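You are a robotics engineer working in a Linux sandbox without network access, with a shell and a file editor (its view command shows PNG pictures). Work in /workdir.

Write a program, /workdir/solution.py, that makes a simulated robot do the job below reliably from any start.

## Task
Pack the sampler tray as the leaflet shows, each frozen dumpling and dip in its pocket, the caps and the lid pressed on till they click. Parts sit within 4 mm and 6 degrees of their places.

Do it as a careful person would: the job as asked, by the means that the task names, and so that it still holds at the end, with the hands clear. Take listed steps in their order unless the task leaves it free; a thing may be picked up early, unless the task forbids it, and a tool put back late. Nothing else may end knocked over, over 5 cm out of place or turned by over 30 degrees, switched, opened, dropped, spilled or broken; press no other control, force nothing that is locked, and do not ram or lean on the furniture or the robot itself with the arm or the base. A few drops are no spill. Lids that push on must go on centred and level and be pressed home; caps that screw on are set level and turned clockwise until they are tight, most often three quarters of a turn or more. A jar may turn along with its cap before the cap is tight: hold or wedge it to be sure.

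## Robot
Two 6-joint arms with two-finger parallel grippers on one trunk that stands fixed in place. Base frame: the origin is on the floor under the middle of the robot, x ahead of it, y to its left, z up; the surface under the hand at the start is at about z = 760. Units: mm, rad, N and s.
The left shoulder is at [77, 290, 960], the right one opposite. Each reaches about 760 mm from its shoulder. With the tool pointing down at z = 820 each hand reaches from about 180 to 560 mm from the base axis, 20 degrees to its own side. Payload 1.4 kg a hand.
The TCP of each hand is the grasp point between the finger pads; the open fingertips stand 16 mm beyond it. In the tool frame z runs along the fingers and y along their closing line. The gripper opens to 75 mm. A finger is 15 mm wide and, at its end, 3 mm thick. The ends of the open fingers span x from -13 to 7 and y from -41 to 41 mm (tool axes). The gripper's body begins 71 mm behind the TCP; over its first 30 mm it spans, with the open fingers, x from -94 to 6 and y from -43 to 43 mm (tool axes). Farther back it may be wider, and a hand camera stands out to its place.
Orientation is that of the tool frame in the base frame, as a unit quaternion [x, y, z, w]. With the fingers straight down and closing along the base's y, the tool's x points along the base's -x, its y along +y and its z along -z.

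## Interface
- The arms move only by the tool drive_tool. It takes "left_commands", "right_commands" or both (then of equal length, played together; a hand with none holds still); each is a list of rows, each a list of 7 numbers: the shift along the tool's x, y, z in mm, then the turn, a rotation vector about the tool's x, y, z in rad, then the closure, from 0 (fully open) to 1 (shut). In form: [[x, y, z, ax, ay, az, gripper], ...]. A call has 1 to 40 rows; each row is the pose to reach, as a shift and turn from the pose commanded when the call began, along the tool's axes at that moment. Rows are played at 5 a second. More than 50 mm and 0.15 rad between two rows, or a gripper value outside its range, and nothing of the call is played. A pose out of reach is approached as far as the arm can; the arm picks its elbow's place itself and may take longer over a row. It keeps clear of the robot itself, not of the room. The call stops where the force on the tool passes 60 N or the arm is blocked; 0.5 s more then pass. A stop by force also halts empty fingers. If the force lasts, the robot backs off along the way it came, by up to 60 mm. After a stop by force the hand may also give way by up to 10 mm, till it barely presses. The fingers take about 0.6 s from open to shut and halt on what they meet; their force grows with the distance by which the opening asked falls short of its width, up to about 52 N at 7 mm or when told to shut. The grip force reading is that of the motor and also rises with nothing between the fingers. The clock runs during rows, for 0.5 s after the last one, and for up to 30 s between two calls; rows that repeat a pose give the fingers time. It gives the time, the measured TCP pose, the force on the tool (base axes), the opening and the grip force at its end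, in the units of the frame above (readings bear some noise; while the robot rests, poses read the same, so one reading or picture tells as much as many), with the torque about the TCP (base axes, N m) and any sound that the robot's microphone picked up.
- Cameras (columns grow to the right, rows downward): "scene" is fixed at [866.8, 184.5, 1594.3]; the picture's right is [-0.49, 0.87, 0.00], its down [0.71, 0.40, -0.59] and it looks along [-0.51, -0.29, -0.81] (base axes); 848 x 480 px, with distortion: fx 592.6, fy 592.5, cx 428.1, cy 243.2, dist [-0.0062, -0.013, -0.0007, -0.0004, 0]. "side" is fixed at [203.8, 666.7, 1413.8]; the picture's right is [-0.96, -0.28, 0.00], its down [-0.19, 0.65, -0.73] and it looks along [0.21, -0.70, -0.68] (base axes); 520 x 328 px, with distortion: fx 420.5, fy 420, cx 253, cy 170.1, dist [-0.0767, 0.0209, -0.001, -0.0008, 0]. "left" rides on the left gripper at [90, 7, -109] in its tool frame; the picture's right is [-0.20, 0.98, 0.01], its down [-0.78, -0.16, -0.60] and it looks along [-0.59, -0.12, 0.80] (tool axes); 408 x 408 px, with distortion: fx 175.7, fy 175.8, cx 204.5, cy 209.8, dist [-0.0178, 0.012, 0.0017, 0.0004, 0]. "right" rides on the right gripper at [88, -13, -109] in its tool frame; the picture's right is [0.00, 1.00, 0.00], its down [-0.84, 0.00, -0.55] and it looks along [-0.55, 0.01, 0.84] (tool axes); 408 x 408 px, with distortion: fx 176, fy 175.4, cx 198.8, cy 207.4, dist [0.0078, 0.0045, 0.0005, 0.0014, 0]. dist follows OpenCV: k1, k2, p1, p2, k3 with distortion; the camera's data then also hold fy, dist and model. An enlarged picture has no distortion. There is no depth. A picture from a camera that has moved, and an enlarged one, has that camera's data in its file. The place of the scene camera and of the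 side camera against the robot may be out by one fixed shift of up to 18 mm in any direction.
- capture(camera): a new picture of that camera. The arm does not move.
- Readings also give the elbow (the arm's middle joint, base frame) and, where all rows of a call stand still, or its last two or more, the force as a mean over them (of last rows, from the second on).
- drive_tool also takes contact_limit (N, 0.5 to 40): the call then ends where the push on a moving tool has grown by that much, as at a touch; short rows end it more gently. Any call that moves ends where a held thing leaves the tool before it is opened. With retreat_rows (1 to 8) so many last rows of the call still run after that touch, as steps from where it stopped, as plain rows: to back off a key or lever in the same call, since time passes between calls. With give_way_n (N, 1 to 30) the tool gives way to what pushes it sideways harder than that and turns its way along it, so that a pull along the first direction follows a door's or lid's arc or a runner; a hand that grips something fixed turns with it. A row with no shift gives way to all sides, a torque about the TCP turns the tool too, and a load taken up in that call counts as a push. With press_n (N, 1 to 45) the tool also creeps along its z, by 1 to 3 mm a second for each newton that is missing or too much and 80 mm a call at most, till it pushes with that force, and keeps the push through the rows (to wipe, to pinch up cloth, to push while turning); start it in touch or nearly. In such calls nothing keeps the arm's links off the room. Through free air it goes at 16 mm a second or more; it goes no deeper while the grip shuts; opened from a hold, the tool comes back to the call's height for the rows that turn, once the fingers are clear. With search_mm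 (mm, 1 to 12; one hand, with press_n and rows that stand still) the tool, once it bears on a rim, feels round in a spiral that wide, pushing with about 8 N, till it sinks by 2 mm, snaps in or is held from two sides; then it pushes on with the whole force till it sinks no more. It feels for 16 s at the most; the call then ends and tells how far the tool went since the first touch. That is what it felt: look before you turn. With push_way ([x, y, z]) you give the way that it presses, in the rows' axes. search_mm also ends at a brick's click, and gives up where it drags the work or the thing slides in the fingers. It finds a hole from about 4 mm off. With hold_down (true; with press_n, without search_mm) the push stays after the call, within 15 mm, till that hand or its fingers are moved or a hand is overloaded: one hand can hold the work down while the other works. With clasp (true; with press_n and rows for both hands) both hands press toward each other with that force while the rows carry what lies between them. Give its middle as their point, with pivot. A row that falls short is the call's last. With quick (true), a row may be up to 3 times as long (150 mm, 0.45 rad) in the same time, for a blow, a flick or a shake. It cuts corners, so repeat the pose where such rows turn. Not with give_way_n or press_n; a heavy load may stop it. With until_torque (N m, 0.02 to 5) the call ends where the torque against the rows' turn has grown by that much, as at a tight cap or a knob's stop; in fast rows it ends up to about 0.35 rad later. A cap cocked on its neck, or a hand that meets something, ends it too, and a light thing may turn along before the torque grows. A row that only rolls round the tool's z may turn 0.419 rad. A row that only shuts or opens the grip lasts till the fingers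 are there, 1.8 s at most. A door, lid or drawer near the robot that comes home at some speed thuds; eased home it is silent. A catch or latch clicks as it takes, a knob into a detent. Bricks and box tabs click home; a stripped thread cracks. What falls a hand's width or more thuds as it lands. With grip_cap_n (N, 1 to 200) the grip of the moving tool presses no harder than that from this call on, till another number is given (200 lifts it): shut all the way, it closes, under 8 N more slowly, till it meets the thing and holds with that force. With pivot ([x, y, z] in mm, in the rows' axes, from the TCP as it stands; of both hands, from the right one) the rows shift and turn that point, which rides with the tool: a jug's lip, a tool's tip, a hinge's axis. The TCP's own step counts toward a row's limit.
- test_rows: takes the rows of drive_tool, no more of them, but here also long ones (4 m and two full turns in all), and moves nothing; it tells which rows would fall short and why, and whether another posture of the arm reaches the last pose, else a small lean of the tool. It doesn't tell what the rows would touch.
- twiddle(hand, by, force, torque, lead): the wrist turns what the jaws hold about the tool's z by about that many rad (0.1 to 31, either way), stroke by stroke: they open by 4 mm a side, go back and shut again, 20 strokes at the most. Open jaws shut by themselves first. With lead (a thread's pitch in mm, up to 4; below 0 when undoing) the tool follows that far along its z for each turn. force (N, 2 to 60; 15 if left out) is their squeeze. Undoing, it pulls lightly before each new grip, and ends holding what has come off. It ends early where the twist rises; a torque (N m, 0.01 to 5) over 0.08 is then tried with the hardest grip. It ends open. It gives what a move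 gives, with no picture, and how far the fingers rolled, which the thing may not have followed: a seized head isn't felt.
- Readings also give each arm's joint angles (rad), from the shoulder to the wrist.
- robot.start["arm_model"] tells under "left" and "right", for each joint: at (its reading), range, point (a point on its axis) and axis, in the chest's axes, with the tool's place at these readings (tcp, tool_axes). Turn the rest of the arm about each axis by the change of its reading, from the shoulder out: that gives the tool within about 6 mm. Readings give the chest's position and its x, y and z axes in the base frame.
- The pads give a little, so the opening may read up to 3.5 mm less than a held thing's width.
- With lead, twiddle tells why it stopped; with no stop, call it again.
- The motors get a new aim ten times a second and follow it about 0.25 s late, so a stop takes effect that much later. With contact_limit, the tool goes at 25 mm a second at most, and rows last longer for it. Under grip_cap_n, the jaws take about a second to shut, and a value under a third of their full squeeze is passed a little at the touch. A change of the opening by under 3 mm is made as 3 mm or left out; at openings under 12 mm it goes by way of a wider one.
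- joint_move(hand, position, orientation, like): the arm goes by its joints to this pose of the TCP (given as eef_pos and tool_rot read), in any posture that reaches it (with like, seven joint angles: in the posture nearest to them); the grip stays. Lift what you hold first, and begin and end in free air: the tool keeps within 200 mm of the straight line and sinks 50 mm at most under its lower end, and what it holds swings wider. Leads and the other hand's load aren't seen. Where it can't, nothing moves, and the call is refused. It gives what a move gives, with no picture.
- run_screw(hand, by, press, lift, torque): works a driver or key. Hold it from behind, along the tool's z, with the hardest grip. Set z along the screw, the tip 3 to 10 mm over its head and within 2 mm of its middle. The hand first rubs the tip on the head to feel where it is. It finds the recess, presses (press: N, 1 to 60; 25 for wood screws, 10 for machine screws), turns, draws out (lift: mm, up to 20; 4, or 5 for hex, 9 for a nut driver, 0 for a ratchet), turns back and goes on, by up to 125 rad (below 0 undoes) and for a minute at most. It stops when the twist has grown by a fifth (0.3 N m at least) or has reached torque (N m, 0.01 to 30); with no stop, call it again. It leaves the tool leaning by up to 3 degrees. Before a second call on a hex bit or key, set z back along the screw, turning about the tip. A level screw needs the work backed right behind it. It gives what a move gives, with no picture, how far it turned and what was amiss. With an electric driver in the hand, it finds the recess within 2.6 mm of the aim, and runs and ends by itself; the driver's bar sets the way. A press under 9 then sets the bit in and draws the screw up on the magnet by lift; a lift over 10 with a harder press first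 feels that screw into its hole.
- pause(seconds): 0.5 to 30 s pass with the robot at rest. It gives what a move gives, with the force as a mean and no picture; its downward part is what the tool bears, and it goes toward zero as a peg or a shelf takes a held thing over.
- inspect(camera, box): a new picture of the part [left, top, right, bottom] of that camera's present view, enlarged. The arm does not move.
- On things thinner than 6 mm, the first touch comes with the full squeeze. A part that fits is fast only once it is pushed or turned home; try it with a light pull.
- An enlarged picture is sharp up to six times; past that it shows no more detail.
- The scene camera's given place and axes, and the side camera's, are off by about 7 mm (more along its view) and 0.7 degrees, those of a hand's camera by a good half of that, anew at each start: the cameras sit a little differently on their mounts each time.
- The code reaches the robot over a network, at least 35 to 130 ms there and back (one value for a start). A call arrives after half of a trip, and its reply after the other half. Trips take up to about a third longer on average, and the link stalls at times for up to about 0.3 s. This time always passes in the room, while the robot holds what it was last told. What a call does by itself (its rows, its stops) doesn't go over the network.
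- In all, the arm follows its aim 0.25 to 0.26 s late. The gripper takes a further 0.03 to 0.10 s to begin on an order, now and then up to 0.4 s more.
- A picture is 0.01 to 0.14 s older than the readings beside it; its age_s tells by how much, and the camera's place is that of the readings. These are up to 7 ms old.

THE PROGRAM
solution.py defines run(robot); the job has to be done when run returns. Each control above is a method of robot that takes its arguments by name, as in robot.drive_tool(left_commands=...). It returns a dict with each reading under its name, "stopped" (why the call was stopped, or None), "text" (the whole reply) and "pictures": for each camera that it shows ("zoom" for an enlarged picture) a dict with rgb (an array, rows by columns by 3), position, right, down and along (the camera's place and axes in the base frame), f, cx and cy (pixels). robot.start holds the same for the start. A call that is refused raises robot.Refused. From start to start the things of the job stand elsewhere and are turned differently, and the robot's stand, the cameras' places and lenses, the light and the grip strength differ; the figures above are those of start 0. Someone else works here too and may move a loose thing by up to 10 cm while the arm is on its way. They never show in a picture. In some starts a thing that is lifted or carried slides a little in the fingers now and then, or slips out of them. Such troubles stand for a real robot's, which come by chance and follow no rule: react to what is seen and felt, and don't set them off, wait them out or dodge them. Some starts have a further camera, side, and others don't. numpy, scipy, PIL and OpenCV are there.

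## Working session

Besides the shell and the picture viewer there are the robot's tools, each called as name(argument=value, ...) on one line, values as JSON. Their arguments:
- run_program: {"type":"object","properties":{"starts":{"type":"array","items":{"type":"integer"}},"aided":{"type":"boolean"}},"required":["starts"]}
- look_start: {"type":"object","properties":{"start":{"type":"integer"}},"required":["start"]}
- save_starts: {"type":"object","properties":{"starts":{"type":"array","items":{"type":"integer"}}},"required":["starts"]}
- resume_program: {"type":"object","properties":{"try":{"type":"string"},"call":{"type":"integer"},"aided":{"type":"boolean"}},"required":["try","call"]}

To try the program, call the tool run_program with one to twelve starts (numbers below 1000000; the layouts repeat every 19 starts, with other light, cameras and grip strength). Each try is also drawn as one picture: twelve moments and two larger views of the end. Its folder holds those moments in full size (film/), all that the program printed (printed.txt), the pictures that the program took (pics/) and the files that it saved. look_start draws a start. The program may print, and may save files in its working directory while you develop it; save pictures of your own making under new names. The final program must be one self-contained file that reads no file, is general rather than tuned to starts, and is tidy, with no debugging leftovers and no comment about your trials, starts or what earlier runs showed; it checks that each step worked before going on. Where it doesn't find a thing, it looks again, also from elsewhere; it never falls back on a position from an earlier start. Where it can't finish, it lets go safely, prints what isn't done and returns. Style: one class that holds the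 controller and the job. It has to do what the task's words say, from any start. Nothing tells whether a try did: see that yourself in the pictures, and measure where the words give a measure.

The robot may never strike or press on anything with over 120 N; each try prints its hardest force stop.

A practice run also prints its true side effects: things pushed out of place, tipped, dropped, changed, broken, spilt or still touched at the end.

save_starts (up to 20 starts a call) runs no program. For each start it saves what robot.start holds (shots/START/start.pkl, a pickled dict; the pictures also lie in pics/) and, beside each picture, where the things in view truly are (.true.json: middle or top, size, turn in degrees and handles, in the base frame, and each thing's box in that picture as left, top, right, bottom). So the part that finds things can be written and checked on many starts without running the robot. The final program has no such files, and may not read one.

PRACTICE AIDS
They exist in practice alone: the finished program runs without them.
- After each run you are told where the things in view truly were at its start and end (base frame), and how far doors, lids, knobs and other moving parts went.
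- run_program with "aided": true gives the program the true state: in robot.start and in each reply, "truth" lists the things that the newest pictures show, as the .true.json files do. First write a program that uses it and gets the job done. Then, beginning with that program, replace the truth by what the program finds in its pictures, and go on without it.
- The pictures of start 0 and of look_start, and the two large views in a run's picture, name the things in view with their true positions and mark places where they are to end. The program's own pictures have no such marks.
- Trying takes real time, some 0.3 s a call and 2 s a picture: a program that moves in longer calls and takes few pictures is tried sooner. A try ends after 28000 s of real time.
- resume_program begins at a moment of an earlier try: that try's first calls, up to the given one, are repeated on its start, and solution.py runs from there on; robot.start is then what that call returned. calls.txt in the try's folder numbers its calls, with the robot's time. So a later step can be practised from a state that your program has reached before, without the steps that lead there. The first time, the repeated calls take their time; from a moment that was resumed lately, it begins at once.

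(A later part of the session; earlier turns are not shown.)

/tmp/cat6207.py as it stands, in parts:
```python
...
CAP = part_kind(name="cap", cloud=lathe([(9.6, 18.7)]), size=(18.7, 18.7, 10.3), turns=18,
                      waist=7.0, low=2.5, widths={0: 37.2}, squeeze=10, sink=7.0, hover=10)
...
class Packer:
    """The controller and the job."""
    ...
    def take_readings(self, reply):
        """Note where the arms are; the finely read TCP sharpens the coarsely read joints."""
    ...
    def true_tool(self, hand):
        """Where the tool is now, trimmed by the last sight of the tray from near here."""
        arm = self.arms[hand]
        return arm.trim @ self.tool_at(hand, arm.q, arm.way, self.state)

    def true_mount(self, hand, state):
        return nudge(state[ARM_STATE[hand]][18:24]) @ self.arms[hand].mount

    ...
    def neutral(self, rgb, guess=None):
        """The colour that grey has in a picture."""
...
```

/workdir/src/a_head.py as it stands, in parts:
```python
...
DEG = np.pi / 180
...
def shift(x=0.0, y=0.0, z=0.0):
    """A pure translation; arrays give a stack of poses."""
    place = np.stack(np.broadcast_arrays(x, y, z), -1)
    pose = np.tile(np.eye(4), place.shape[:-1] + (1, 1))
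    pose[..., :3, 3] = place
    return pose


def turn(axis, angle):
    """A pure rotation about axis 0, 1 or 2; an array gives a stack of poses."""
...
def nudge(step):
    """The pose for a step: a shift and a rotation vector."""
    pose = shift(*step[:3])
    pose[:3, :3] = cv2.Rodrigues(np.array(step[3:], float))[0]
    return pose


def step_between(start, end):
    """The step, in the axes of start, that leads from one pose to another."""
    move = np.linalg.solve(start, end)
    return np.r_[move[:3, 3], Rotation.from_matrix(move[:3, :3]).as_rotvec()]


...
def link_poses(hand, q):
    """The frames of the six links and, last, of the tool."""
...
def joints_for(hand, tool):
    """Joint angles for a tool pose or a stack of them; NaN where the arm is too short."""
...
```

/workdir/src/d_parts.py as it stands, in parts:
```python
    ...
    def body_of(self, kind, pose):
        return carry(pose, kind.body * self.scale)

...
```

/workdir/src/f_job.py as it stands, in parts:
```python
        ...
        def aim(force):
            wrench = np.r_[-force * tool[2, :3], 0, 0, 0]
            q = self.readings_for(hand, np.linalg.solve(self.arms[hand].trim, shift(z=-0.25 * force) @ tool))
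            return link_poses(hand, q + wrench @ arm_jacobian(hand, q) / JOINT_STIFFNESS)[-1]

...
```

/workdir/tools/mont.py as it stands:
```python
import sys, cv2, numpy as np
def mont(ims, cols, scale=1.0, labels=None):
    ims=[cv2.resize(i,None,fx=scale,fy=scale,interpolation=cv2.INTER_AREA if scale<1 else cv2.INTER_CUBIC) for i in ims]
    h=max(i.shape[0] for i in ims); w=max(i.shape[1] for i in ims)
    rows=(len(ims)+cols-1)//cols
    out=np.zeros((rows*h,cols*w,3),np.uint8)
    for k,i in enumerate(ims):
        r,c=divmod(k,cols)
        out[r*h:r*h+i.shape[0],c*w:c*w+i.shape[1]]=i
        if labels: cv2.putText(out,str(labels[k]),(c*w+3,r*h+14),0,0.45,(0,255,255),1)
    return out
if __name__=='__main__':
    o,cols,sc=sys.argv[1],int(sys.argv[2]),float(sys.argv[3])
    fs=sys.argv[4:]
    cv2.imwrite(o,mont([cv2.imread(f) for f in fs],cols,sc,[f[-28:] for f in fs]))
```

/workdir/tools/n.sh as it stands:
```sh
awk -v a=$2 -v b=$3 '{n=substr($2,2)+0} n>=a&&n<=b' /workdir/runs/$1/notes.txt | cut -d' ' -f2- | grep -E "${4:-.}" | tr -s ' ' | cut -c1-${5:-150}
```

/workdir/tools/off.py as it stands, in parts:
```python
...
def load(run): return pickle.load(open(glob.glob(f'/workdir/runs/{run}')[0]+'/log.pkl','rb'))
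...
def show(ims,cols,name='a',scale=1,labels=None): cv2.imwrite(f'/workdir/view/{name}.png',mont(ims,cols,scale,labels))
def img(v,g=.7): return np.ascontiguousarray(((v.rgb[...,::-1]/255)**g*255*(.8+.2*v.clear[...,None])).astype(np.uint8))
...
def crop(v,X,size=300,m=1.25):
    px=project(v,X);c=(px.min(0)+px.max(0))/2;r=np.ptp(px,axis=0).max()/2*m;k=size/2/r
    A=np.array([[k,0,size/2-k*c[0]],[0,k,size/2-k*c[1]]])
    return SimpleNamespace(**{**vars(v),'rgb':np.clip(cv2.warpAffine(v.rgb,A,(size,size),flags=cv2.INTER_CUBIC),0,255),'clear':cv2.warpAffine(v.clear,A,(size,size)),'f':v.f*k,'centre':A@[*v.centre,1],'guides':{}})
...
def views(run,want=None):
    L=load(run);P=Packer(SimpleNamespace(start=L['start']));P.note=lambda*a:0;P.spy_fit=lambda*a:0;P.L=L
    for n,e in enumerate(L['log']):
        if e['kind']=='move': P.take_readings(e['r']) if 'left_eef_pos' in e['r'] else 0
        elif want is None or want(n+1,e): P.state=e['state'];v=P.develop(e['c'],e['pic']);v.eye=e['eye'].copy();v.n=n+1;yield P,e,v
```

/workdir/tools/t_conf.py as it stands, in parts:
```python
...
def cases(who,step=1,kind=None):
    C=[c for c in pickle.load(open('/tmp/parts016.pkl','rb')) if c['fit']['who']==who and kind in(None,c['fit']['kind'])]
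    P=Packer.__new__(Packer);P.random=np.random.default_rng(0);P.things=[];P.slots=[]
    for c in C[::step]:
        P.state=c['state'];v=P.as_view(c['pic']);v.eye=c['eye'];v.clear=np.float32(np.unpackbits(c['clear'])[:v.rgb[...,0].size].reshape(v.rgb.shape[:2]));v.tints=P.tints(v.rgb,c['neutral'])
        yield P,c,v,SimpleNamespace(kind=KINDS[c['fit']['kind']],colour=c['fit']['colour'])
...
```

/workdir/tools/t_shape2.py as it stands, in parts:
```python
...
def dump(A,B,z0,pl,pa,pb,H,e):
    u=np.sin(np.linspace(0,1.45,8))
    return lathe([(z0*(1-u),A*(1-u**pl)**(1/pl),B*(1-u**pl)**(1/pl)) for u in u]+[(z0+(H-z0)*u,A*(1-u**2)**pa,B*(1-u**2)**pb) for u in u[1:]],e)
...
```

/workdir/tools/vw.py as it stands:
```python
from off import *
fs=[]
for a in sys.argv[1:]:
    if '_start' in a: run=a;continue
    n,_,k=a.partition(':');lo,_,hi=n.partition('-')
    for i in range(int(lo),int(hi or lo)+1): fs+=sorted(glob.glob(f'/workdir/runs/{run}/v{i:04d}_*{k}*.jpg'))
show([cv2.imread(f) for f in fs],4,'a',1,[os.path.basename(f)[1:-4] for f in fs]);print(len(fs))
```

```bash
cd /workdir/tools && cat > t_slip.py <<'EOF'
from off import *
for run,a,b in(('11',175,178),('11',194,197),('11',221,222),('48',230,233),('9',254,257)):
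    L=load('017_start'+run);P=Packer(SimpleNamespace(start=L['start']));print(run)
    for n,e in enumerate(L['log'][:b]):
        if e['kind']=='move': P.take_readings(e['r'])
        else: P.state=e['state']
        if n+1<a: continue
        if e['kind']=='move':
            r=e['r'];h='left' if 'left_commands' in e['kw'] else 'right';R=np.array(e['kw'][h+'_commands']);D=np.diff(np.r_[np.zeros((1,7)),R],axis=0)
            print(' ',n+1,r['time_s'],len(R),P.true_tool(h)[:3,3].round(),'gap',r[h+'_finger_gap'],'F',r[h+'_grip_force'],np.linalg.norm(D[:,:3],axis=1).round().astype(int),np.linalg.norm(D[:,3:6],axis=1).max().round(2),r['text'].split('\n')[0][85:] if r['stopped'] else '',r.get('heard'))
        else:
            for f in e['fits'][:1]: print('   held',step_between(f['start'],f['pose'])/[1,1,1,DEG,DEG,DEG],'tcp in part',np.linalg.solve(f['pose'],P.true_tool(e['c']))[:3,3],f['support'])
EOF
python t_slip.py; grep -l "left the tool" ../runs/*/notes.txt; python vw.py 017_start11 174-177 186-193 220 017_start48 229-232 241-245 017_start9 253-256
```

```text
11
  175 259.2 3 [339.  61. 790.] gap 26.6 F 7.9 [0 0 0] 0.0  None
  176 261.0 6 [338.  59. 836.] gap 26.6 F 7.6 [19 11 11 11 11  0] 0.02  None
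   held [ 0.98  0.17  0.18 -0.04 -0.22  0.35] tcp in part [-5.14  0.75 26.19] 0.9777953366238157
  178 265.2 13 [ 449. -263.  844.] gap 3.8 F 0.2 [18 35 35 35 35 35 35 35 35 35 35  5  0] 0.03  None
11
  194 283.4 3 [ 450. -258.  796.] gap 29.9 F 10.1 [0 0 0] 0.0  None
  195 284.9 5 [ 448. -258.  837.] gap 29.9 F 9.8 [20 12 12 12  0] 0.02  None
   held [-0.94  0.45  0.06 -0.08  0.01 -2.7 ] tcp in part [ 0.65 -1.42 24.68] 0.6448251898710872
  197 286.6 5 [ 452. -259.  836.] gap 29.9 F 9.7 [16 10  3  4  0] 0.11  None
11
  221 311.5 3 [338. 134. 788.] gap 26.6 F 3.8 [0 0 0] 0.0  None
  222 314.4 6 [337. 134. 837.] gap 0.0 F 9.0 [23 11 11 11 11  0] 0.02  None
48
  230 362.7 3 [365. 314. 790.] gap 26.3 F 5.7 [0 0 0] 0.0  None
  231 364.5 6 [364. 315. 844.] gap 26.3 F 6.4 [19 11 11 11 11  0] 0.02  None
   held [-0.39  0.78  0.05 -0.04 -0.5  -1.28] tcp in part [ 3.12  2.03 23.9 ] 1.0152096395875627
  233 368.1 13 [519. 118. 846.] gap 0.0 F 28.5 [ 8 35 35 32 34 34 34 34 34 34 34  3  0] 0.03  None
9
  254 369.1 3 [439.  90. 780.] gap 27.4 F 8.8 [0 0 0] 0.0  None
  255 370.9 6 [437.  89. 826.] gap 27.4 F 8.6 [25 11 11 11 11  0] 0.03  None
   held [ 0.26 -0.17  0.15  0.01  0.35 -0.44] tcp in part [-5.64 -1.18 22.69] 0.838927659016249
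  257 373.7 16 [477. -28. 825.] gap 0.0 F 0.1 [17 30 27 27 27 27 27 27 28 27 27 26 27 27 12  0] 0.1  None
../runs/012_start37/notes.txt
../runs/017_start11/notes.txt
../runs/017_start48/notes.txt
../runs/017_start9/notes.txt
13
```

View /workdir/view/a.png

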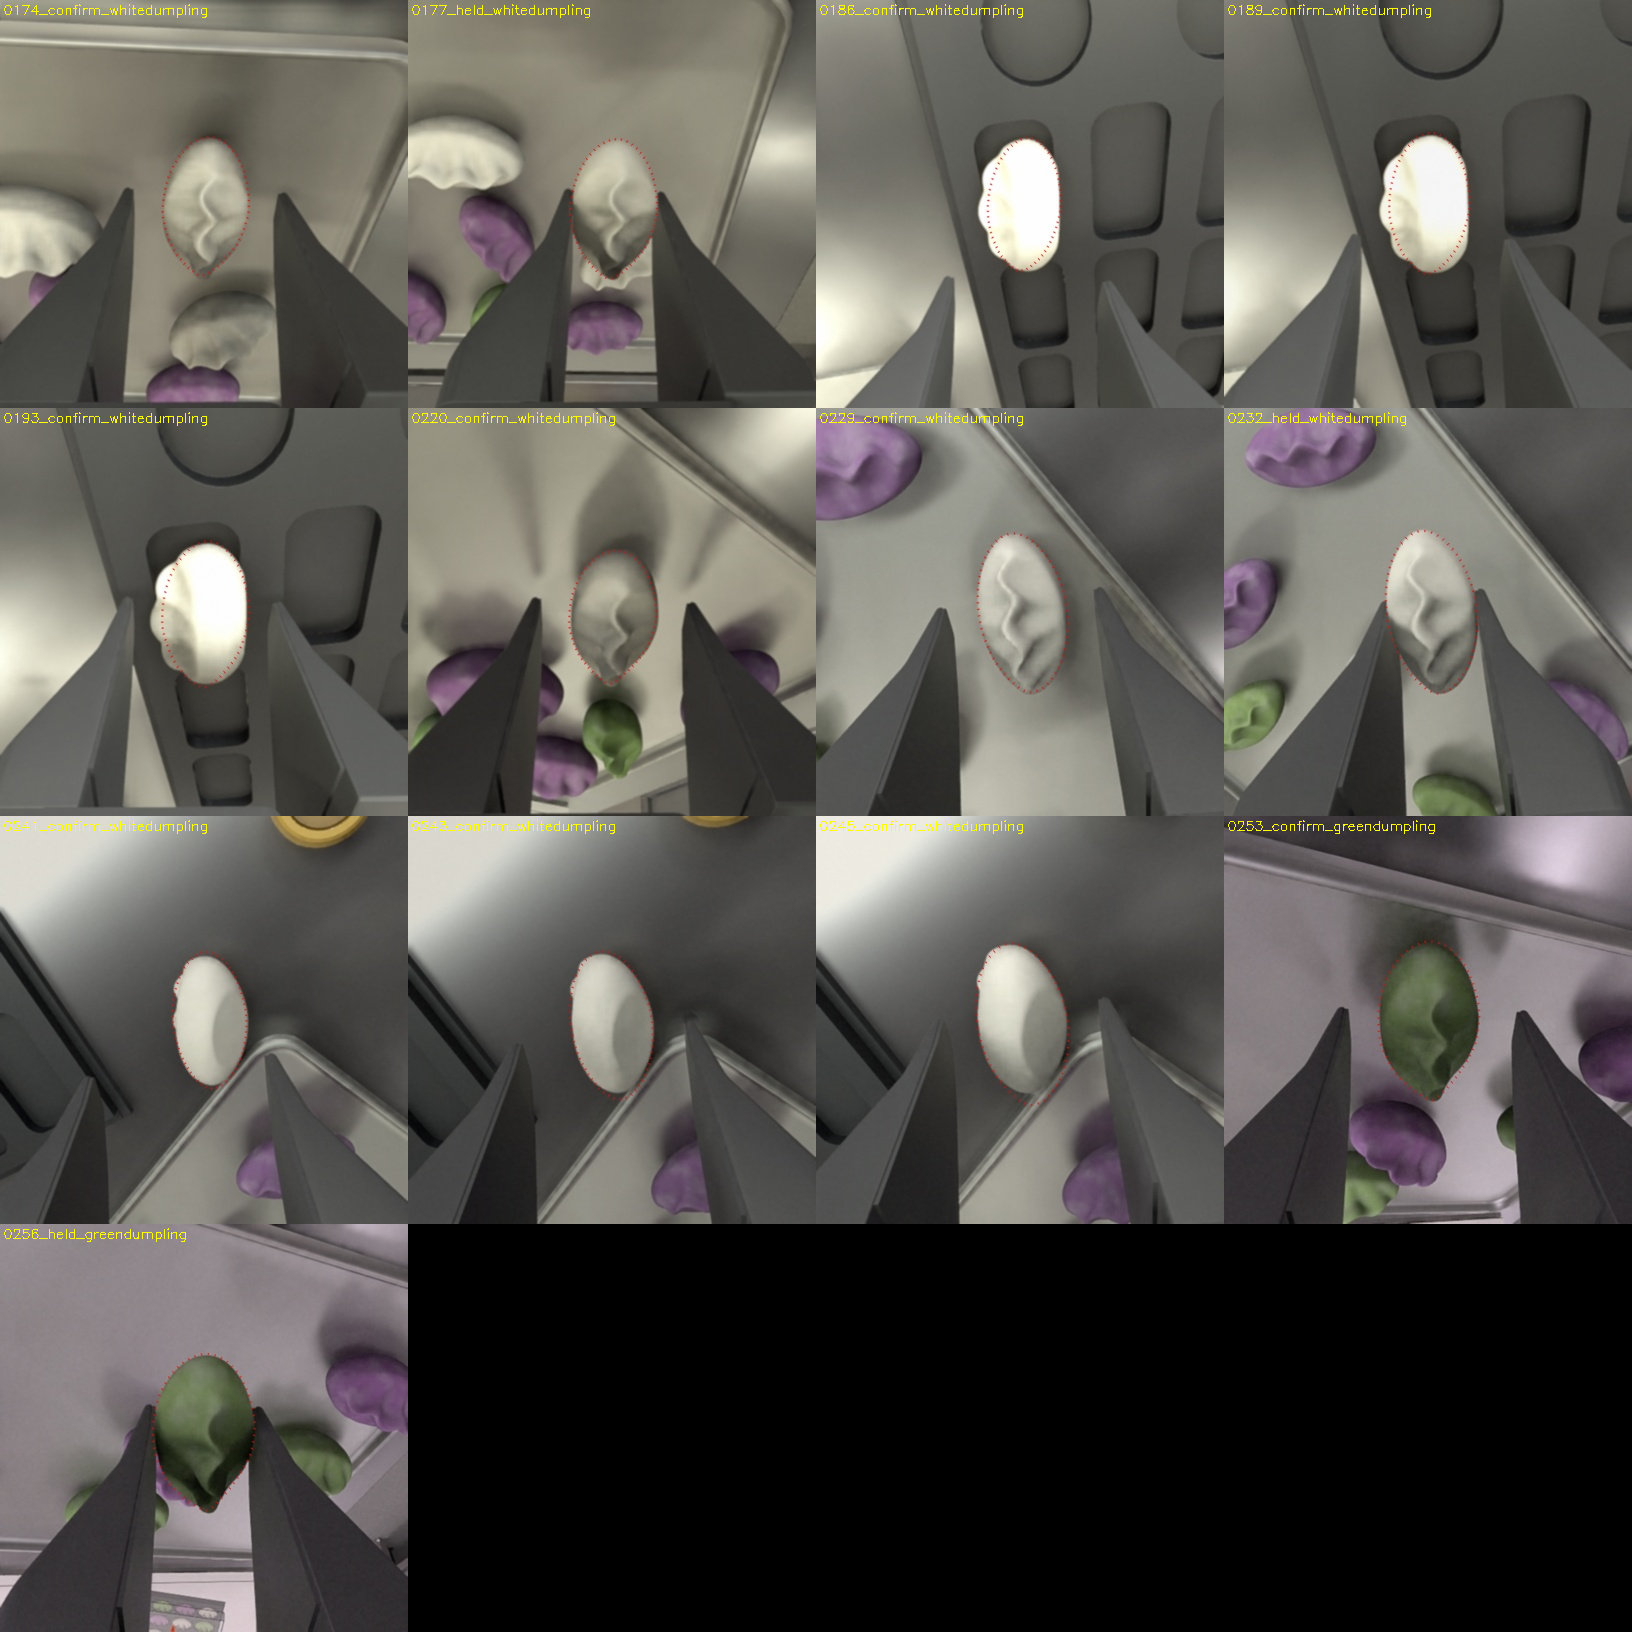

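```bash
cd /workdir/tools && sh n.sh 017_start26 555 578 'gripped|held|settle|lower|eased|tray' 135; echo; sh n.sh 017_start53 545 600 'MOVE|gripped|held|settle|lower|eased|press|TEXT| check ' 135; echo; sh n.sh 017_start13 476 520 'gripped|held|settle|lower|eased' 135;  sh n.sh 012_start37 0 999 'STEP|lost|gripped' 60 | head -8
```

```text
#555 settle 2 [ 0.3 -0.2 -0.3 -0.2 0.1 -0. ] 
#557 gripped 35.3 35.69393157838701 [ 0.28 -0.28 0.69 -0. -0.01 -0. ]
#559 held_whitecap sup 0.83 shown 0.70 sur 3.7 [-1.8 -0.1 0.3 0.3 -3.6 -0. ] sc 0.00 fit-true [-4.6 -0.5 1.6] yaw 0 tilt 0
#561 tray sup 0.88 shown 0.36 sur 1.9 [ 0.2 0.4 -0.7 0. -0.2 0. ] 
#561 held_whitecap sup 0.67 shown 0.67 sur 0.4 [-0.1 0. -0. -0.2 0.3 0. ] sc 0.00 fit-true [-4.3 -1.9 2.3] yaw 0 tilt 3
#563 tray sup 0.79 shown 0.27 sur 1.4 [ 0.8 -0.1 0.4 0.1 -0.1 0. ] 
#563 held_whitecap sup 0.56 shown 0.67 sur 0.1 [ 0. -0.1 -0. -0.1 0. 0. ] sc 0.00 fit-true [-4.1 -1.7 2.8] yaw 0 tilt 4
#566 settle 3 [ 0.2 0.3 0.5 -0.4 0.3 -0.2] 
#567 lower 0 [ 2.46 -0.71 5.2 -0.08 -0.44 -0.03] [0.6, -0.1, 1.7] 35.3
#568 lower 2 [ 3.51 0.29 2.56 0.17 -0.86 0.17] [0.9, 1.1, 3.4] 35.3
#569 lower 5 [ 3.97 0.15 2.32 0.16 -0.99 -0.12] [0.7, 0.4, 4.6] 35.3
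#571 tray sup 0.79 shown 0.27 sur 1.1 [-0.2 0. 0.5 0. -0. 0. ] 
#571 held_whitecap sup 0.76 shown 0.70 sur 3.4 [-3.4 -0.7 -0.4 -0.2 2.8 -0. ] sc 0.00 fit-true [-6.8 -3. 5.9] yaw 0 tilt 20
#577 settle 6 [-0.3 -0.2 -0.1 0.3 -0.4 -0.2] 
#578 lower 0 [-0.44 -0.55 1.92 -0.09 -0.37 -0.2 ] [-2.0, 0.2, 0.9] 35.3

#548 settle 7 [-0.6 0.1 0.3 0.1 -1. -0.3] 
#549 lower 0 [ 2.7 1.08 4.1 0.06 -0.66 0.23] [-2.8, -0.2, -0.2] 35.8
#550 lower 2 [ 3.87 0.57 4.28 0.15 -0.96 -0.07] [2.4, -0.6, 1.7] 35.8
#551 lower 5 [ 4.79 0.79 3.26 0.18 -1.21 0.01] [-1.0, 0.5, 1.4] 35.8
#553 held_whitecap sup 0.80 shown 0.70 sur 2.8 [-1.8 1.3 -0.3 1.4 1.9 0. ] sc 0.00 fit-true [-14.4 -2. 9.4] yaw 0 tilt 20
#560 settle 7 [-0.7 0. 1. -0.8 1.7 -0.2] 
#561 lower 0 [ 2.08 -0.64 2.23 0.12 -0.3 -0.1 ] [2.2, 0.3, 0.7] 35.8
#562 lower 2 [ 2.74 -0.28 0.99 0.04 -0.61 -0.03] [-0.5, -0.2, 1.4] 35.8
#564 held_whitecap sup 0.74 shown 0.70 sur 1.2 [ 0.3 0.9 0.1 0.4 0.9 -0. ] sc 0.00 fit-true [-13.6 -0.3 8.4] yaw 0 tilt 20
#566 settle 2 [ 0.7 -0. 0.3 -0. 1.2 0.3] 
#567 lower 0 [ 2.99 0.25 0.14 0.17 -0.74 -0.06] [-0.4, -1.2, 3.0] 35.8
#569 held_whitecap sup 0.75 shown 0.72 sur 3.7 [ 4.5 1.5 0.8 0.4 -1.8 0. ] sc 0.00 fit-true [-9.1 1.1 10.5] yaw 0 tilt 25
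#572 settle 3 [ 0. -0. -0.4 -0.1 -0.6 0.4] 
#573 lower 0 [ 1.46 -0.2 3.9 0.12 -0.61 -0.11] [-1.3, 0.0, 1.3] 35.8
#574 lower 2 [ 1.73 0.35 2.57 0.14 -0.46 -0.05] [-2.4, -0.2, 0.9] 35.8
#575 lower 5 [ 3.74 0.35 1.62 0.1 -0.9 0.01] [0.2, 0.2, 0.1] 35.8
#577 held_whitecap sup 0.69 shown 0.70 sur 0.5 [-0.4 0.2 -0.1 -0.4 0.1 0. ] sc 0.00 fit-true [-10.3 2. 12. ] yaw 0 tilt 27
#580 settle 3 [-0.2 0.1 -0.6 0.3 0.1 -0.2] 
#581 lower 0 [ 0. 0.85 2.16 -0.04 -0. -0. ] [-0.5, -0.6, 0.6] 35.8
#582 lower 2 [ 0.63 0.8 1.49 0.07 -0.2 0.1 ] [-1.0, -0.2, 1.3] 35.8
#583 eased [ 0.01 -0.05 0.64 0.05 -0.22 -0.02]
#586 check white cap 0.52 [ 0.2 2.14 0.7 4.78 -0.79 -0. ]
#591 settle 1 [-0.5 0.4 -0.6 -0. -0.3 -0. ] 
#593 press 6 [-1.41 0.09 -2.73] [-2.9, -0.4, 6.5] False
#594 press 12 [-2.07 0.05 -4.87] [0.6, -0.2, 12.6] False
#595 press 18 [-4.05 -0.4 -7.43] [0.3, -0.2, 17.6] False
#596 press 24 [ -6.39 -0.73 -11.73] [-1.0, -0.1, 22.5] False
#597 press 30 [ -8.48 -1.22 -19.02] [0.5, 0.9, 28.5] False
#598 TEXT stopped in row 3 (right hand): the arm was blocked (hand on something outside); the commanded pose is now the measured one ['
#598 press 36 [5.09 1.31 1.31] [-8.1, -1.2, 7.5] False
#599 TEXT None ['stops so far: 1'] ['stops so far']
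#600 TEXT None ['stops so far: 1'] ['stops so far']

#479 settle 0 [-0.4 -0.4 -0.8 0.1 0.1 0.1] 
#481 settle 0 [-0.1 0.9 -0.6 -0.1 0. -0.1] 
#483 gripped 35.3 36.00822618304857 [ 0.78 -1.67 1.11 -0. -0. -0. ]
#485 held_whitecap sup 0.83 shown 0.67 sur 1.3 [-0.1 1.8 -0. -0.2 -0.4 0. ] sc 0.00 fit-true [-1.1 2.9 0.4] yaw 0 tilt 0
#487 held_whitecap sup 0.64 shown 0.62 sur 0.4 [-0.2 -0. -0.1 0.2 0.3 -0. ] sc 0.00 fit-true [-0. 0.8 0.1] yaw 0 tilt 0
#489 held_whitecap sup 0.70 shown 0.62 sur 0.4 [ 0.1 -0. 0. -0.1 -0.4 -0. ] sc 0.00 fit-true [ 0.3 1.3 -0.1] yaw 0 tilt 0
#492 settle 3 [ 0.4 0.1 1. 0.2 0. -0.1] 
#493 lower 0 [ 2.29 1.28 5.42 0.28 -0.44 0.12] [0.3, -0.4, 2.6] 35.3
#494 lower 2 [ 2.61 0.9 5.26 0.14 -0.54 -0.01] [0.3, 0.6, 4.0] 35.3
#495 lower 5 [ 2.62 1.55 3.76 0.4 -0.66 0.13] [0.3, -0.2, 3.3] 35.6
#497 held_whitecap sup 0.56 shown 0.63 sur 4.1 [-0.6 -0. -0.4 -0.8 3.9 0. ] sc 0.00 fit-true [-0.7 0.3 3.9] yaw 0 tilt 10
#500 settle 3 [ 0.4 -0.2 0.3 -0.1 -0.1 0.1] 
#501 lower 0 [ 0.73 -0.46 8.65 -0.01 -0.37 0.12] [-1.8, -0.1, 4.2] 35.6
#502 lower 2 [ 0.46 0.3 8.53 0.21 -0.31 -0.06] [0.3, 0.1, 4.6] 35.6
#503 lower 5 [ 0.9 -0.44 7.94 -0.05 -0.37 -0.08] [-0.3, -0.3, 5.6] 35.6
#505 held_whitecap sup 0.96 shown 0.67 sur 2.1 [-0.1 -0. -0.1 -0.3 2. 0. ] sc 0.00 fit-true [-7.6 0.2 10.4] yaw 0 tilt 16
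#512 settle 7 [-0.1 -0.2 -0.1 0.2 2.1 0.2] 
#513 lower 0 [ 1.35 -0.5 7.35 0.21 -0.04 -0.2 ] [0.5, 0.1, 3.2] 35.6
#514 lower 2 [ 1.04 -0.25 5.73 0.16 -0.23 -0.06] [-1.2, -0.2, 4.8] 35.3
#515 lower 5 [ 0.95 -0.03 5.76 0.17 -0.24 -0.04] [-0.9, -0.8, 3.8] 35.3
#517 held_whitecap sup 0.80 shown 0.65 sur 2.8 [ 0.5 0.4 -0.2 0. 2.9 -0. ] sc 0.00 fit-true [-7.7 0.6 12.6] yaw 0 tilt 21
#258 STEP 0 white dumpling
#261 STEP 0 white dumpling
#277 gripped 24.8 25.761313737912946 [-2.11 1.23 0.55 0.01 0
#288 STEP 1 white dumpling
#291 STEP 1 white dumpling
#307 gripped 24.9 25.75103816589644 [ 1.65 0.32 0.63 0.01 -0
#325 STEP 2 white dumpling
#335 gripped 24.8 25.773432013289153 [ 0.56 -0.16 -0.86 0.01
```

```bash
cd /workdir/tools && python vw.py 017_start26 555-576:cap 017_start53 550-602:cap 017_start13 485-510:cap | tail -1
```

```text
18
```

View /workdir/view/a.png

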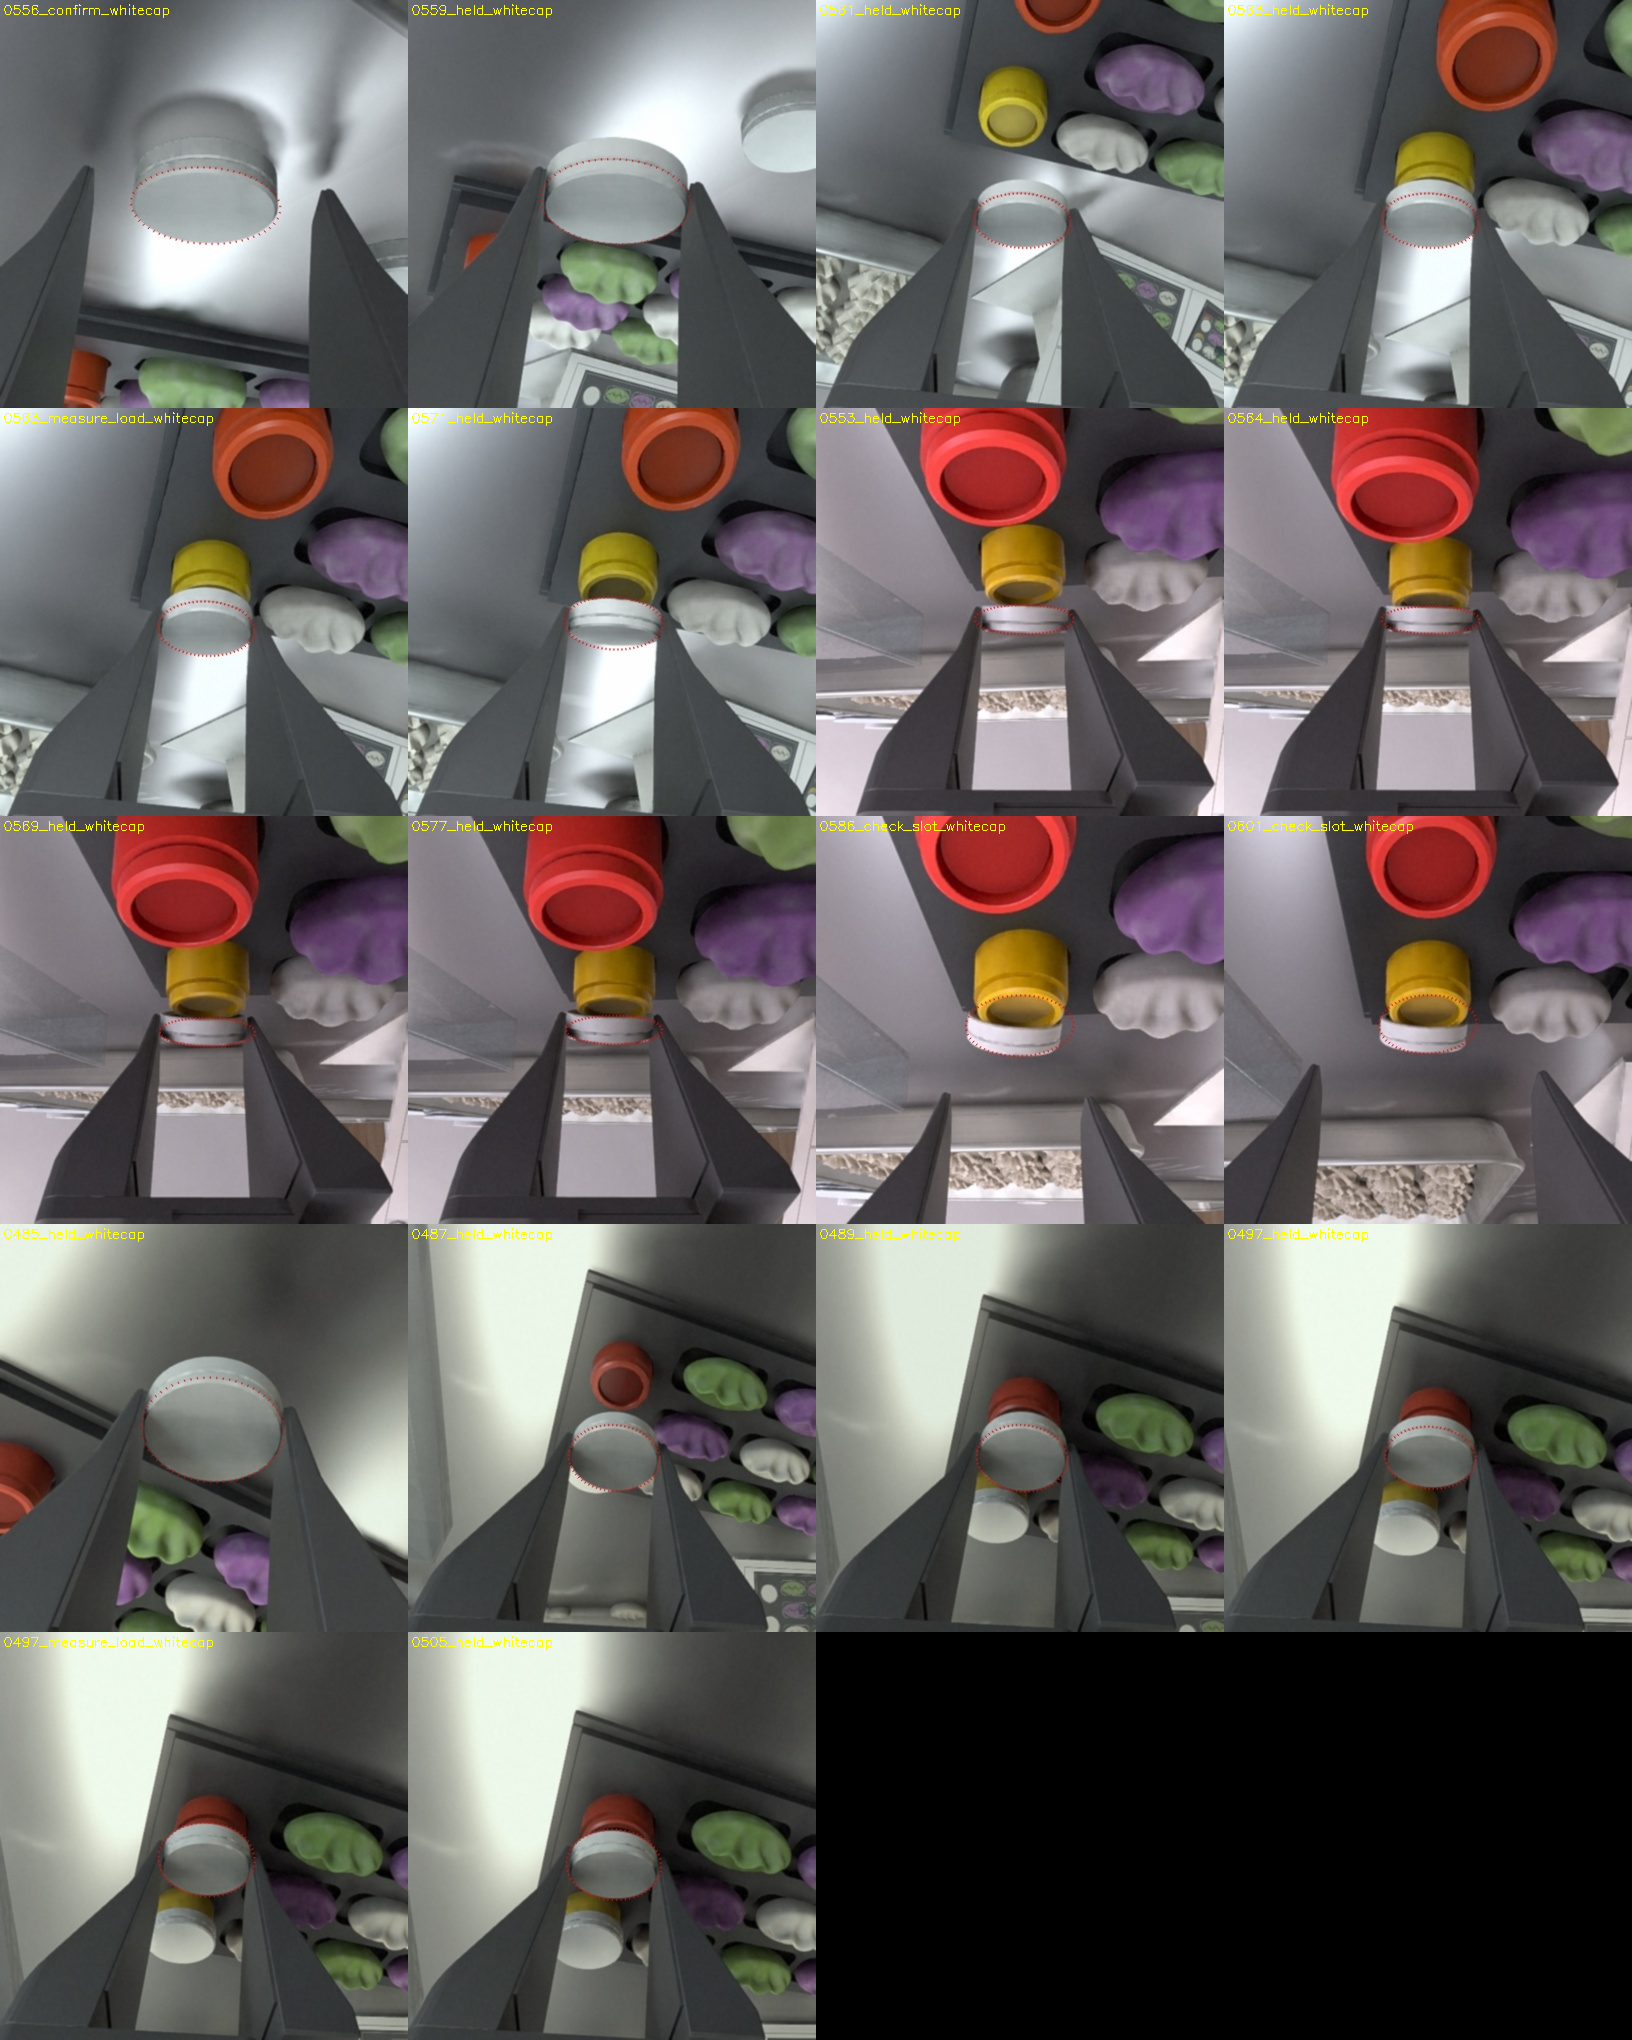

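```bash
cd /workdir/tools && cat > t_low.py <<'EOF'
from off import *
import re
rows={}
for d in sorted(glob.glob('/workdir/runs/%s*'%sys.argv[1])):
    run=os.path.basename(d);W={};first=0
    for l in open(d+'/notes.txt'):
        if ' STEP ' in l: kind=l.split()[-1];first=1
        if 'RELAY' in l: first=0
        m=re.match(r'\d+ #(\d+) lower 0 \[(.*?)\]',l)
        if m and first: W[int(m[1])]=kind,np.array(m[2].split(),float);first=0
    L=load(run);P=Packer(SimpleNamespace(start=L['start']))
    for n,e in enumerate(L['log']):
        if e['kind']!='move': continue
        h='left' if 'left_commands' in e['kw'] else 'right';a=P.arms[h];q0=a.q;w0=a.way;a.aim=a.aim@nudge(e['kw'][h+'_commands'][-1][:6]);P.take_readings(e['r'])
        if e['r']['stopped'] or 'out of reach' in e['r']['text']: a.aim=link_poses(h,a.q)[-1]
        if n+1 in W:
            k,m=W[n+1];rows.setdefault(k,[]).append(np.r_[m[:3],m[4],(a.q-q0)[1:4]/DEG,(joints_for(h,a.aim)-a.q)[1:4]/DEG])
            if k=='cap': print(run[9:],n+1,rows[k][-1].round(2),'q3 %.0f'%(a.q[2]/DEG))
for k,r in rows.items(): r=np.array(r);print(k,len(r),'\n ',r.mean(0),'\n ',r.std(0))
EOF
python t_low.py 017
```

```text
13 458 [ 1.44  0.26  5.76 -0.32  0.1   0.74 -1.35  1.25  0.77 -1.21] q3 69
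13 493 [ 2.29  1.28  5.42 -0.44  0.32  0.29 -1.22  1.22  0.93 -1.14] q3 80
13 575 [ 0.58  1.1   1.48 -0.23  0.91  0.61 -1.6   1.16  0.42 -0.66] q3 81
2 572 [ 0.08 -0.1   1.74  0.05  0.6   0.89 -1.67  0.66  0.41 -0.49] q3 82
2 609 [ 1.6   0.66  5.46  0.24  0.37  0.66 -1.61  0.6   1.73 -1.95] q3 101
20 482 [ 0.44  0.17  1.05  0.   -0.03  2.31 -2.78 -1.12  0.94 -0.93] q3 57
20 516 [ 2.91 -0.72  1.09 -0.54  1.15 -0.2  -1.06  0.99 -0.85 -0.21] q3 72
24 508 [ 3.49 -0.82  2.21 -0.86 -0.61  4.28 -5.53 -0.96  0.35  0.05] q3 54
24 588 [ 2.09 -0.02  3.82 -0.12  0.3   1.2  -2.28  0.58  1.54 -1.61] q3 54
24 721 [ 5.09 -1.19  0.36 -1.19  0.18  3.88 -6.51  0.91  0.54  0.27] q3 54
24 788 [ 0.51  1.17  3.87 -0.14  0.56  0.4  -0.96  1.1   0.45 -0.98] q3 66
26 567 [ 2.46 -0.71  5.2  -0.44  0.11  1.01 -1.85  0.98  1.07 -1.13] q3 54
3 583 [ 0.54  0.47  3.32 -0.09  0.51  0.47 -1.19  1.13  0.28 -0.82] q3 67
3 622 [ 0.03 -0.33  1.52 -0.18  0.69  1.01 -1.89  1.35 -0.23 -0.3 ] q3 83
53 525 [ 3.99 -0.21  6.46 -0.91  1.16 -1.31 -0.15  1.31 -0.35 -0.28] q3 50
6 576 [ 0.33  0.83  2.46  0.19  0.1   1.64 -2.45  0.84  0.48 -0.96] q3 76
6 610 [-0.01 -0.44  1.44  0.25 -0.14  2.14 -3.18 -0.69  0.52 -0.94] q3 95
8 461 [-0.6  -0.26  1.16  0.13  0.94  0.52 -1.05  0.98  0.33 -0.6 ] q3 63
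8 496 [ 0.85 -2.09  5.54 -0.47  0.37  0.48 -1.27  1.54  0.18 -0.38] q3 76
dumpling 90 
  [ 0.05  0.08  0.87 -0.04  0.62  0.94 -1.61  0.7   0.12 -0.49] 
  [0.89 1.04 1.71 0.28 0.57 1.2  1.01 0.65 0.63 0.48]
pot 18 
  [ 0.52 -0.1   1.8  -0.04  0.74  0.48 -1.36  0.7   0.33 -0.63] 
  [0.76 1.21 1.57 0.21 0.5  1.22 1.12 0.55 0.72 0.6 ]
cap 19 
  [ 1.48 -0.05  3.12 -0.27  0.4   1.11 -2.08  0.73  0.5  -0.75] 
  [1.51 0.84 1.94 0.39 0.44 1.28 1.52 0.76 0.59 0.54]
lid 11 
  [ 0.51  0.26  4.47 -0.08  0.94  0.49 -1.3   1.05  0.48 -0.98] 
  [1.32 1.07 1.94 0.27 0.6  1.31 1.2  0.31 0.5  0.34]
```

```bash
cd /workdir/tools && cat > mkparts.py <<'EOF'
from off import *
# cache of all part fits of a run set:  python mkparts.py PREFIX kinds
C=[]
Packer.true_tool0=Packer.true_tool
for d in sorted(glob.glob('/workdir/runs/%s*'%sys.argv[1])):
    run=os.path.basename(d);tt=None
    for P,e,v in views(run,lambda n,e:any(f['kind'] in sys.argv[2:] and f['who']!='gather' for f in e.get('fits',[]))):
        f=[f for f in e['fits'] if f['kind'] in sys.argv[2:]][0];nm={'dumpling':f['colour']+' dumpling','pot':f['colour']+' dip','cap':'pot cap','lid':'sampler lid'}[f['kind']]
        for x in P.L['log'][:v.n][::-1]:
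            T=[t for t in x.get('truth') or [] if 'black' in t['name']]
            if T: tt=T[0];break
        A=[(shift(*(np.array(t['centre'][:2])-tt['centre'][:2]+P.state[:2]),P.table+t['foot_top_z'][0]-tt['foot_top_z'][0])@turn(2,t['yaw']*DEG),t['tilt']) for t in e['truth'] or [] if nm in t['name'] and 'tilt' in t]
        t=min(A,key=lambda a:np.linalg.norm((a[0]-f['pose'])[:3,3]),default=(None,0))
        C.append(dict(run=run,n=v.n,pic=e['pic'],eye=e['eye'],clear=e['clear'],state=e['state'],neutral=P.neutral(v.rgb,P.neutral(P.lenses[v.hand].rgb)),fit=f,true=t[0],tilt=t[1],all=[a[0] for a in A],tool=e['eye']@np.linalg.inv(P.true_mount(v.hand,P.state))))
pickle.dump(C,open('/tmp/parts%s.pkl'%sys.argv[1],'wb'));print(len(C))
EOF
python mkparts.py 017 cap pot lid; sed -i "s#open('/tmp/parts016.pkl','rb')#open('/tmp/parts%s.pkl'%os.environ.get('SET','017'),'rb')#" t_conf.py; cat > t_cap.py <<'EOF'
from t_conf import *
ims=[];lab=[]
for who,want in(('confirm',[('26',556),('13',482),('8',None)]),('held',[('26',559),('13',485)]),('check_slot',[('2',None)])):
    for P,c,v,part in cases(who,1,'cap'):
        for w in want:
            if c['run'][9:]==w[0] and w[1] in(None,c['n']):
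                want.remove(w);cv=crop(v,P.body_of(CAP,c['fit']['pose']),520,1.15);im=img(cv,1);im=cv2.normalize(im,None,0,255,cv2.NORM_MINMAX);ims.append(im);lab.append('%s %s %d'%(who,w[0],c['n']))
show(ims,3,'a',1,lab)
EOF
python t_cap.py
```

```text
535
```

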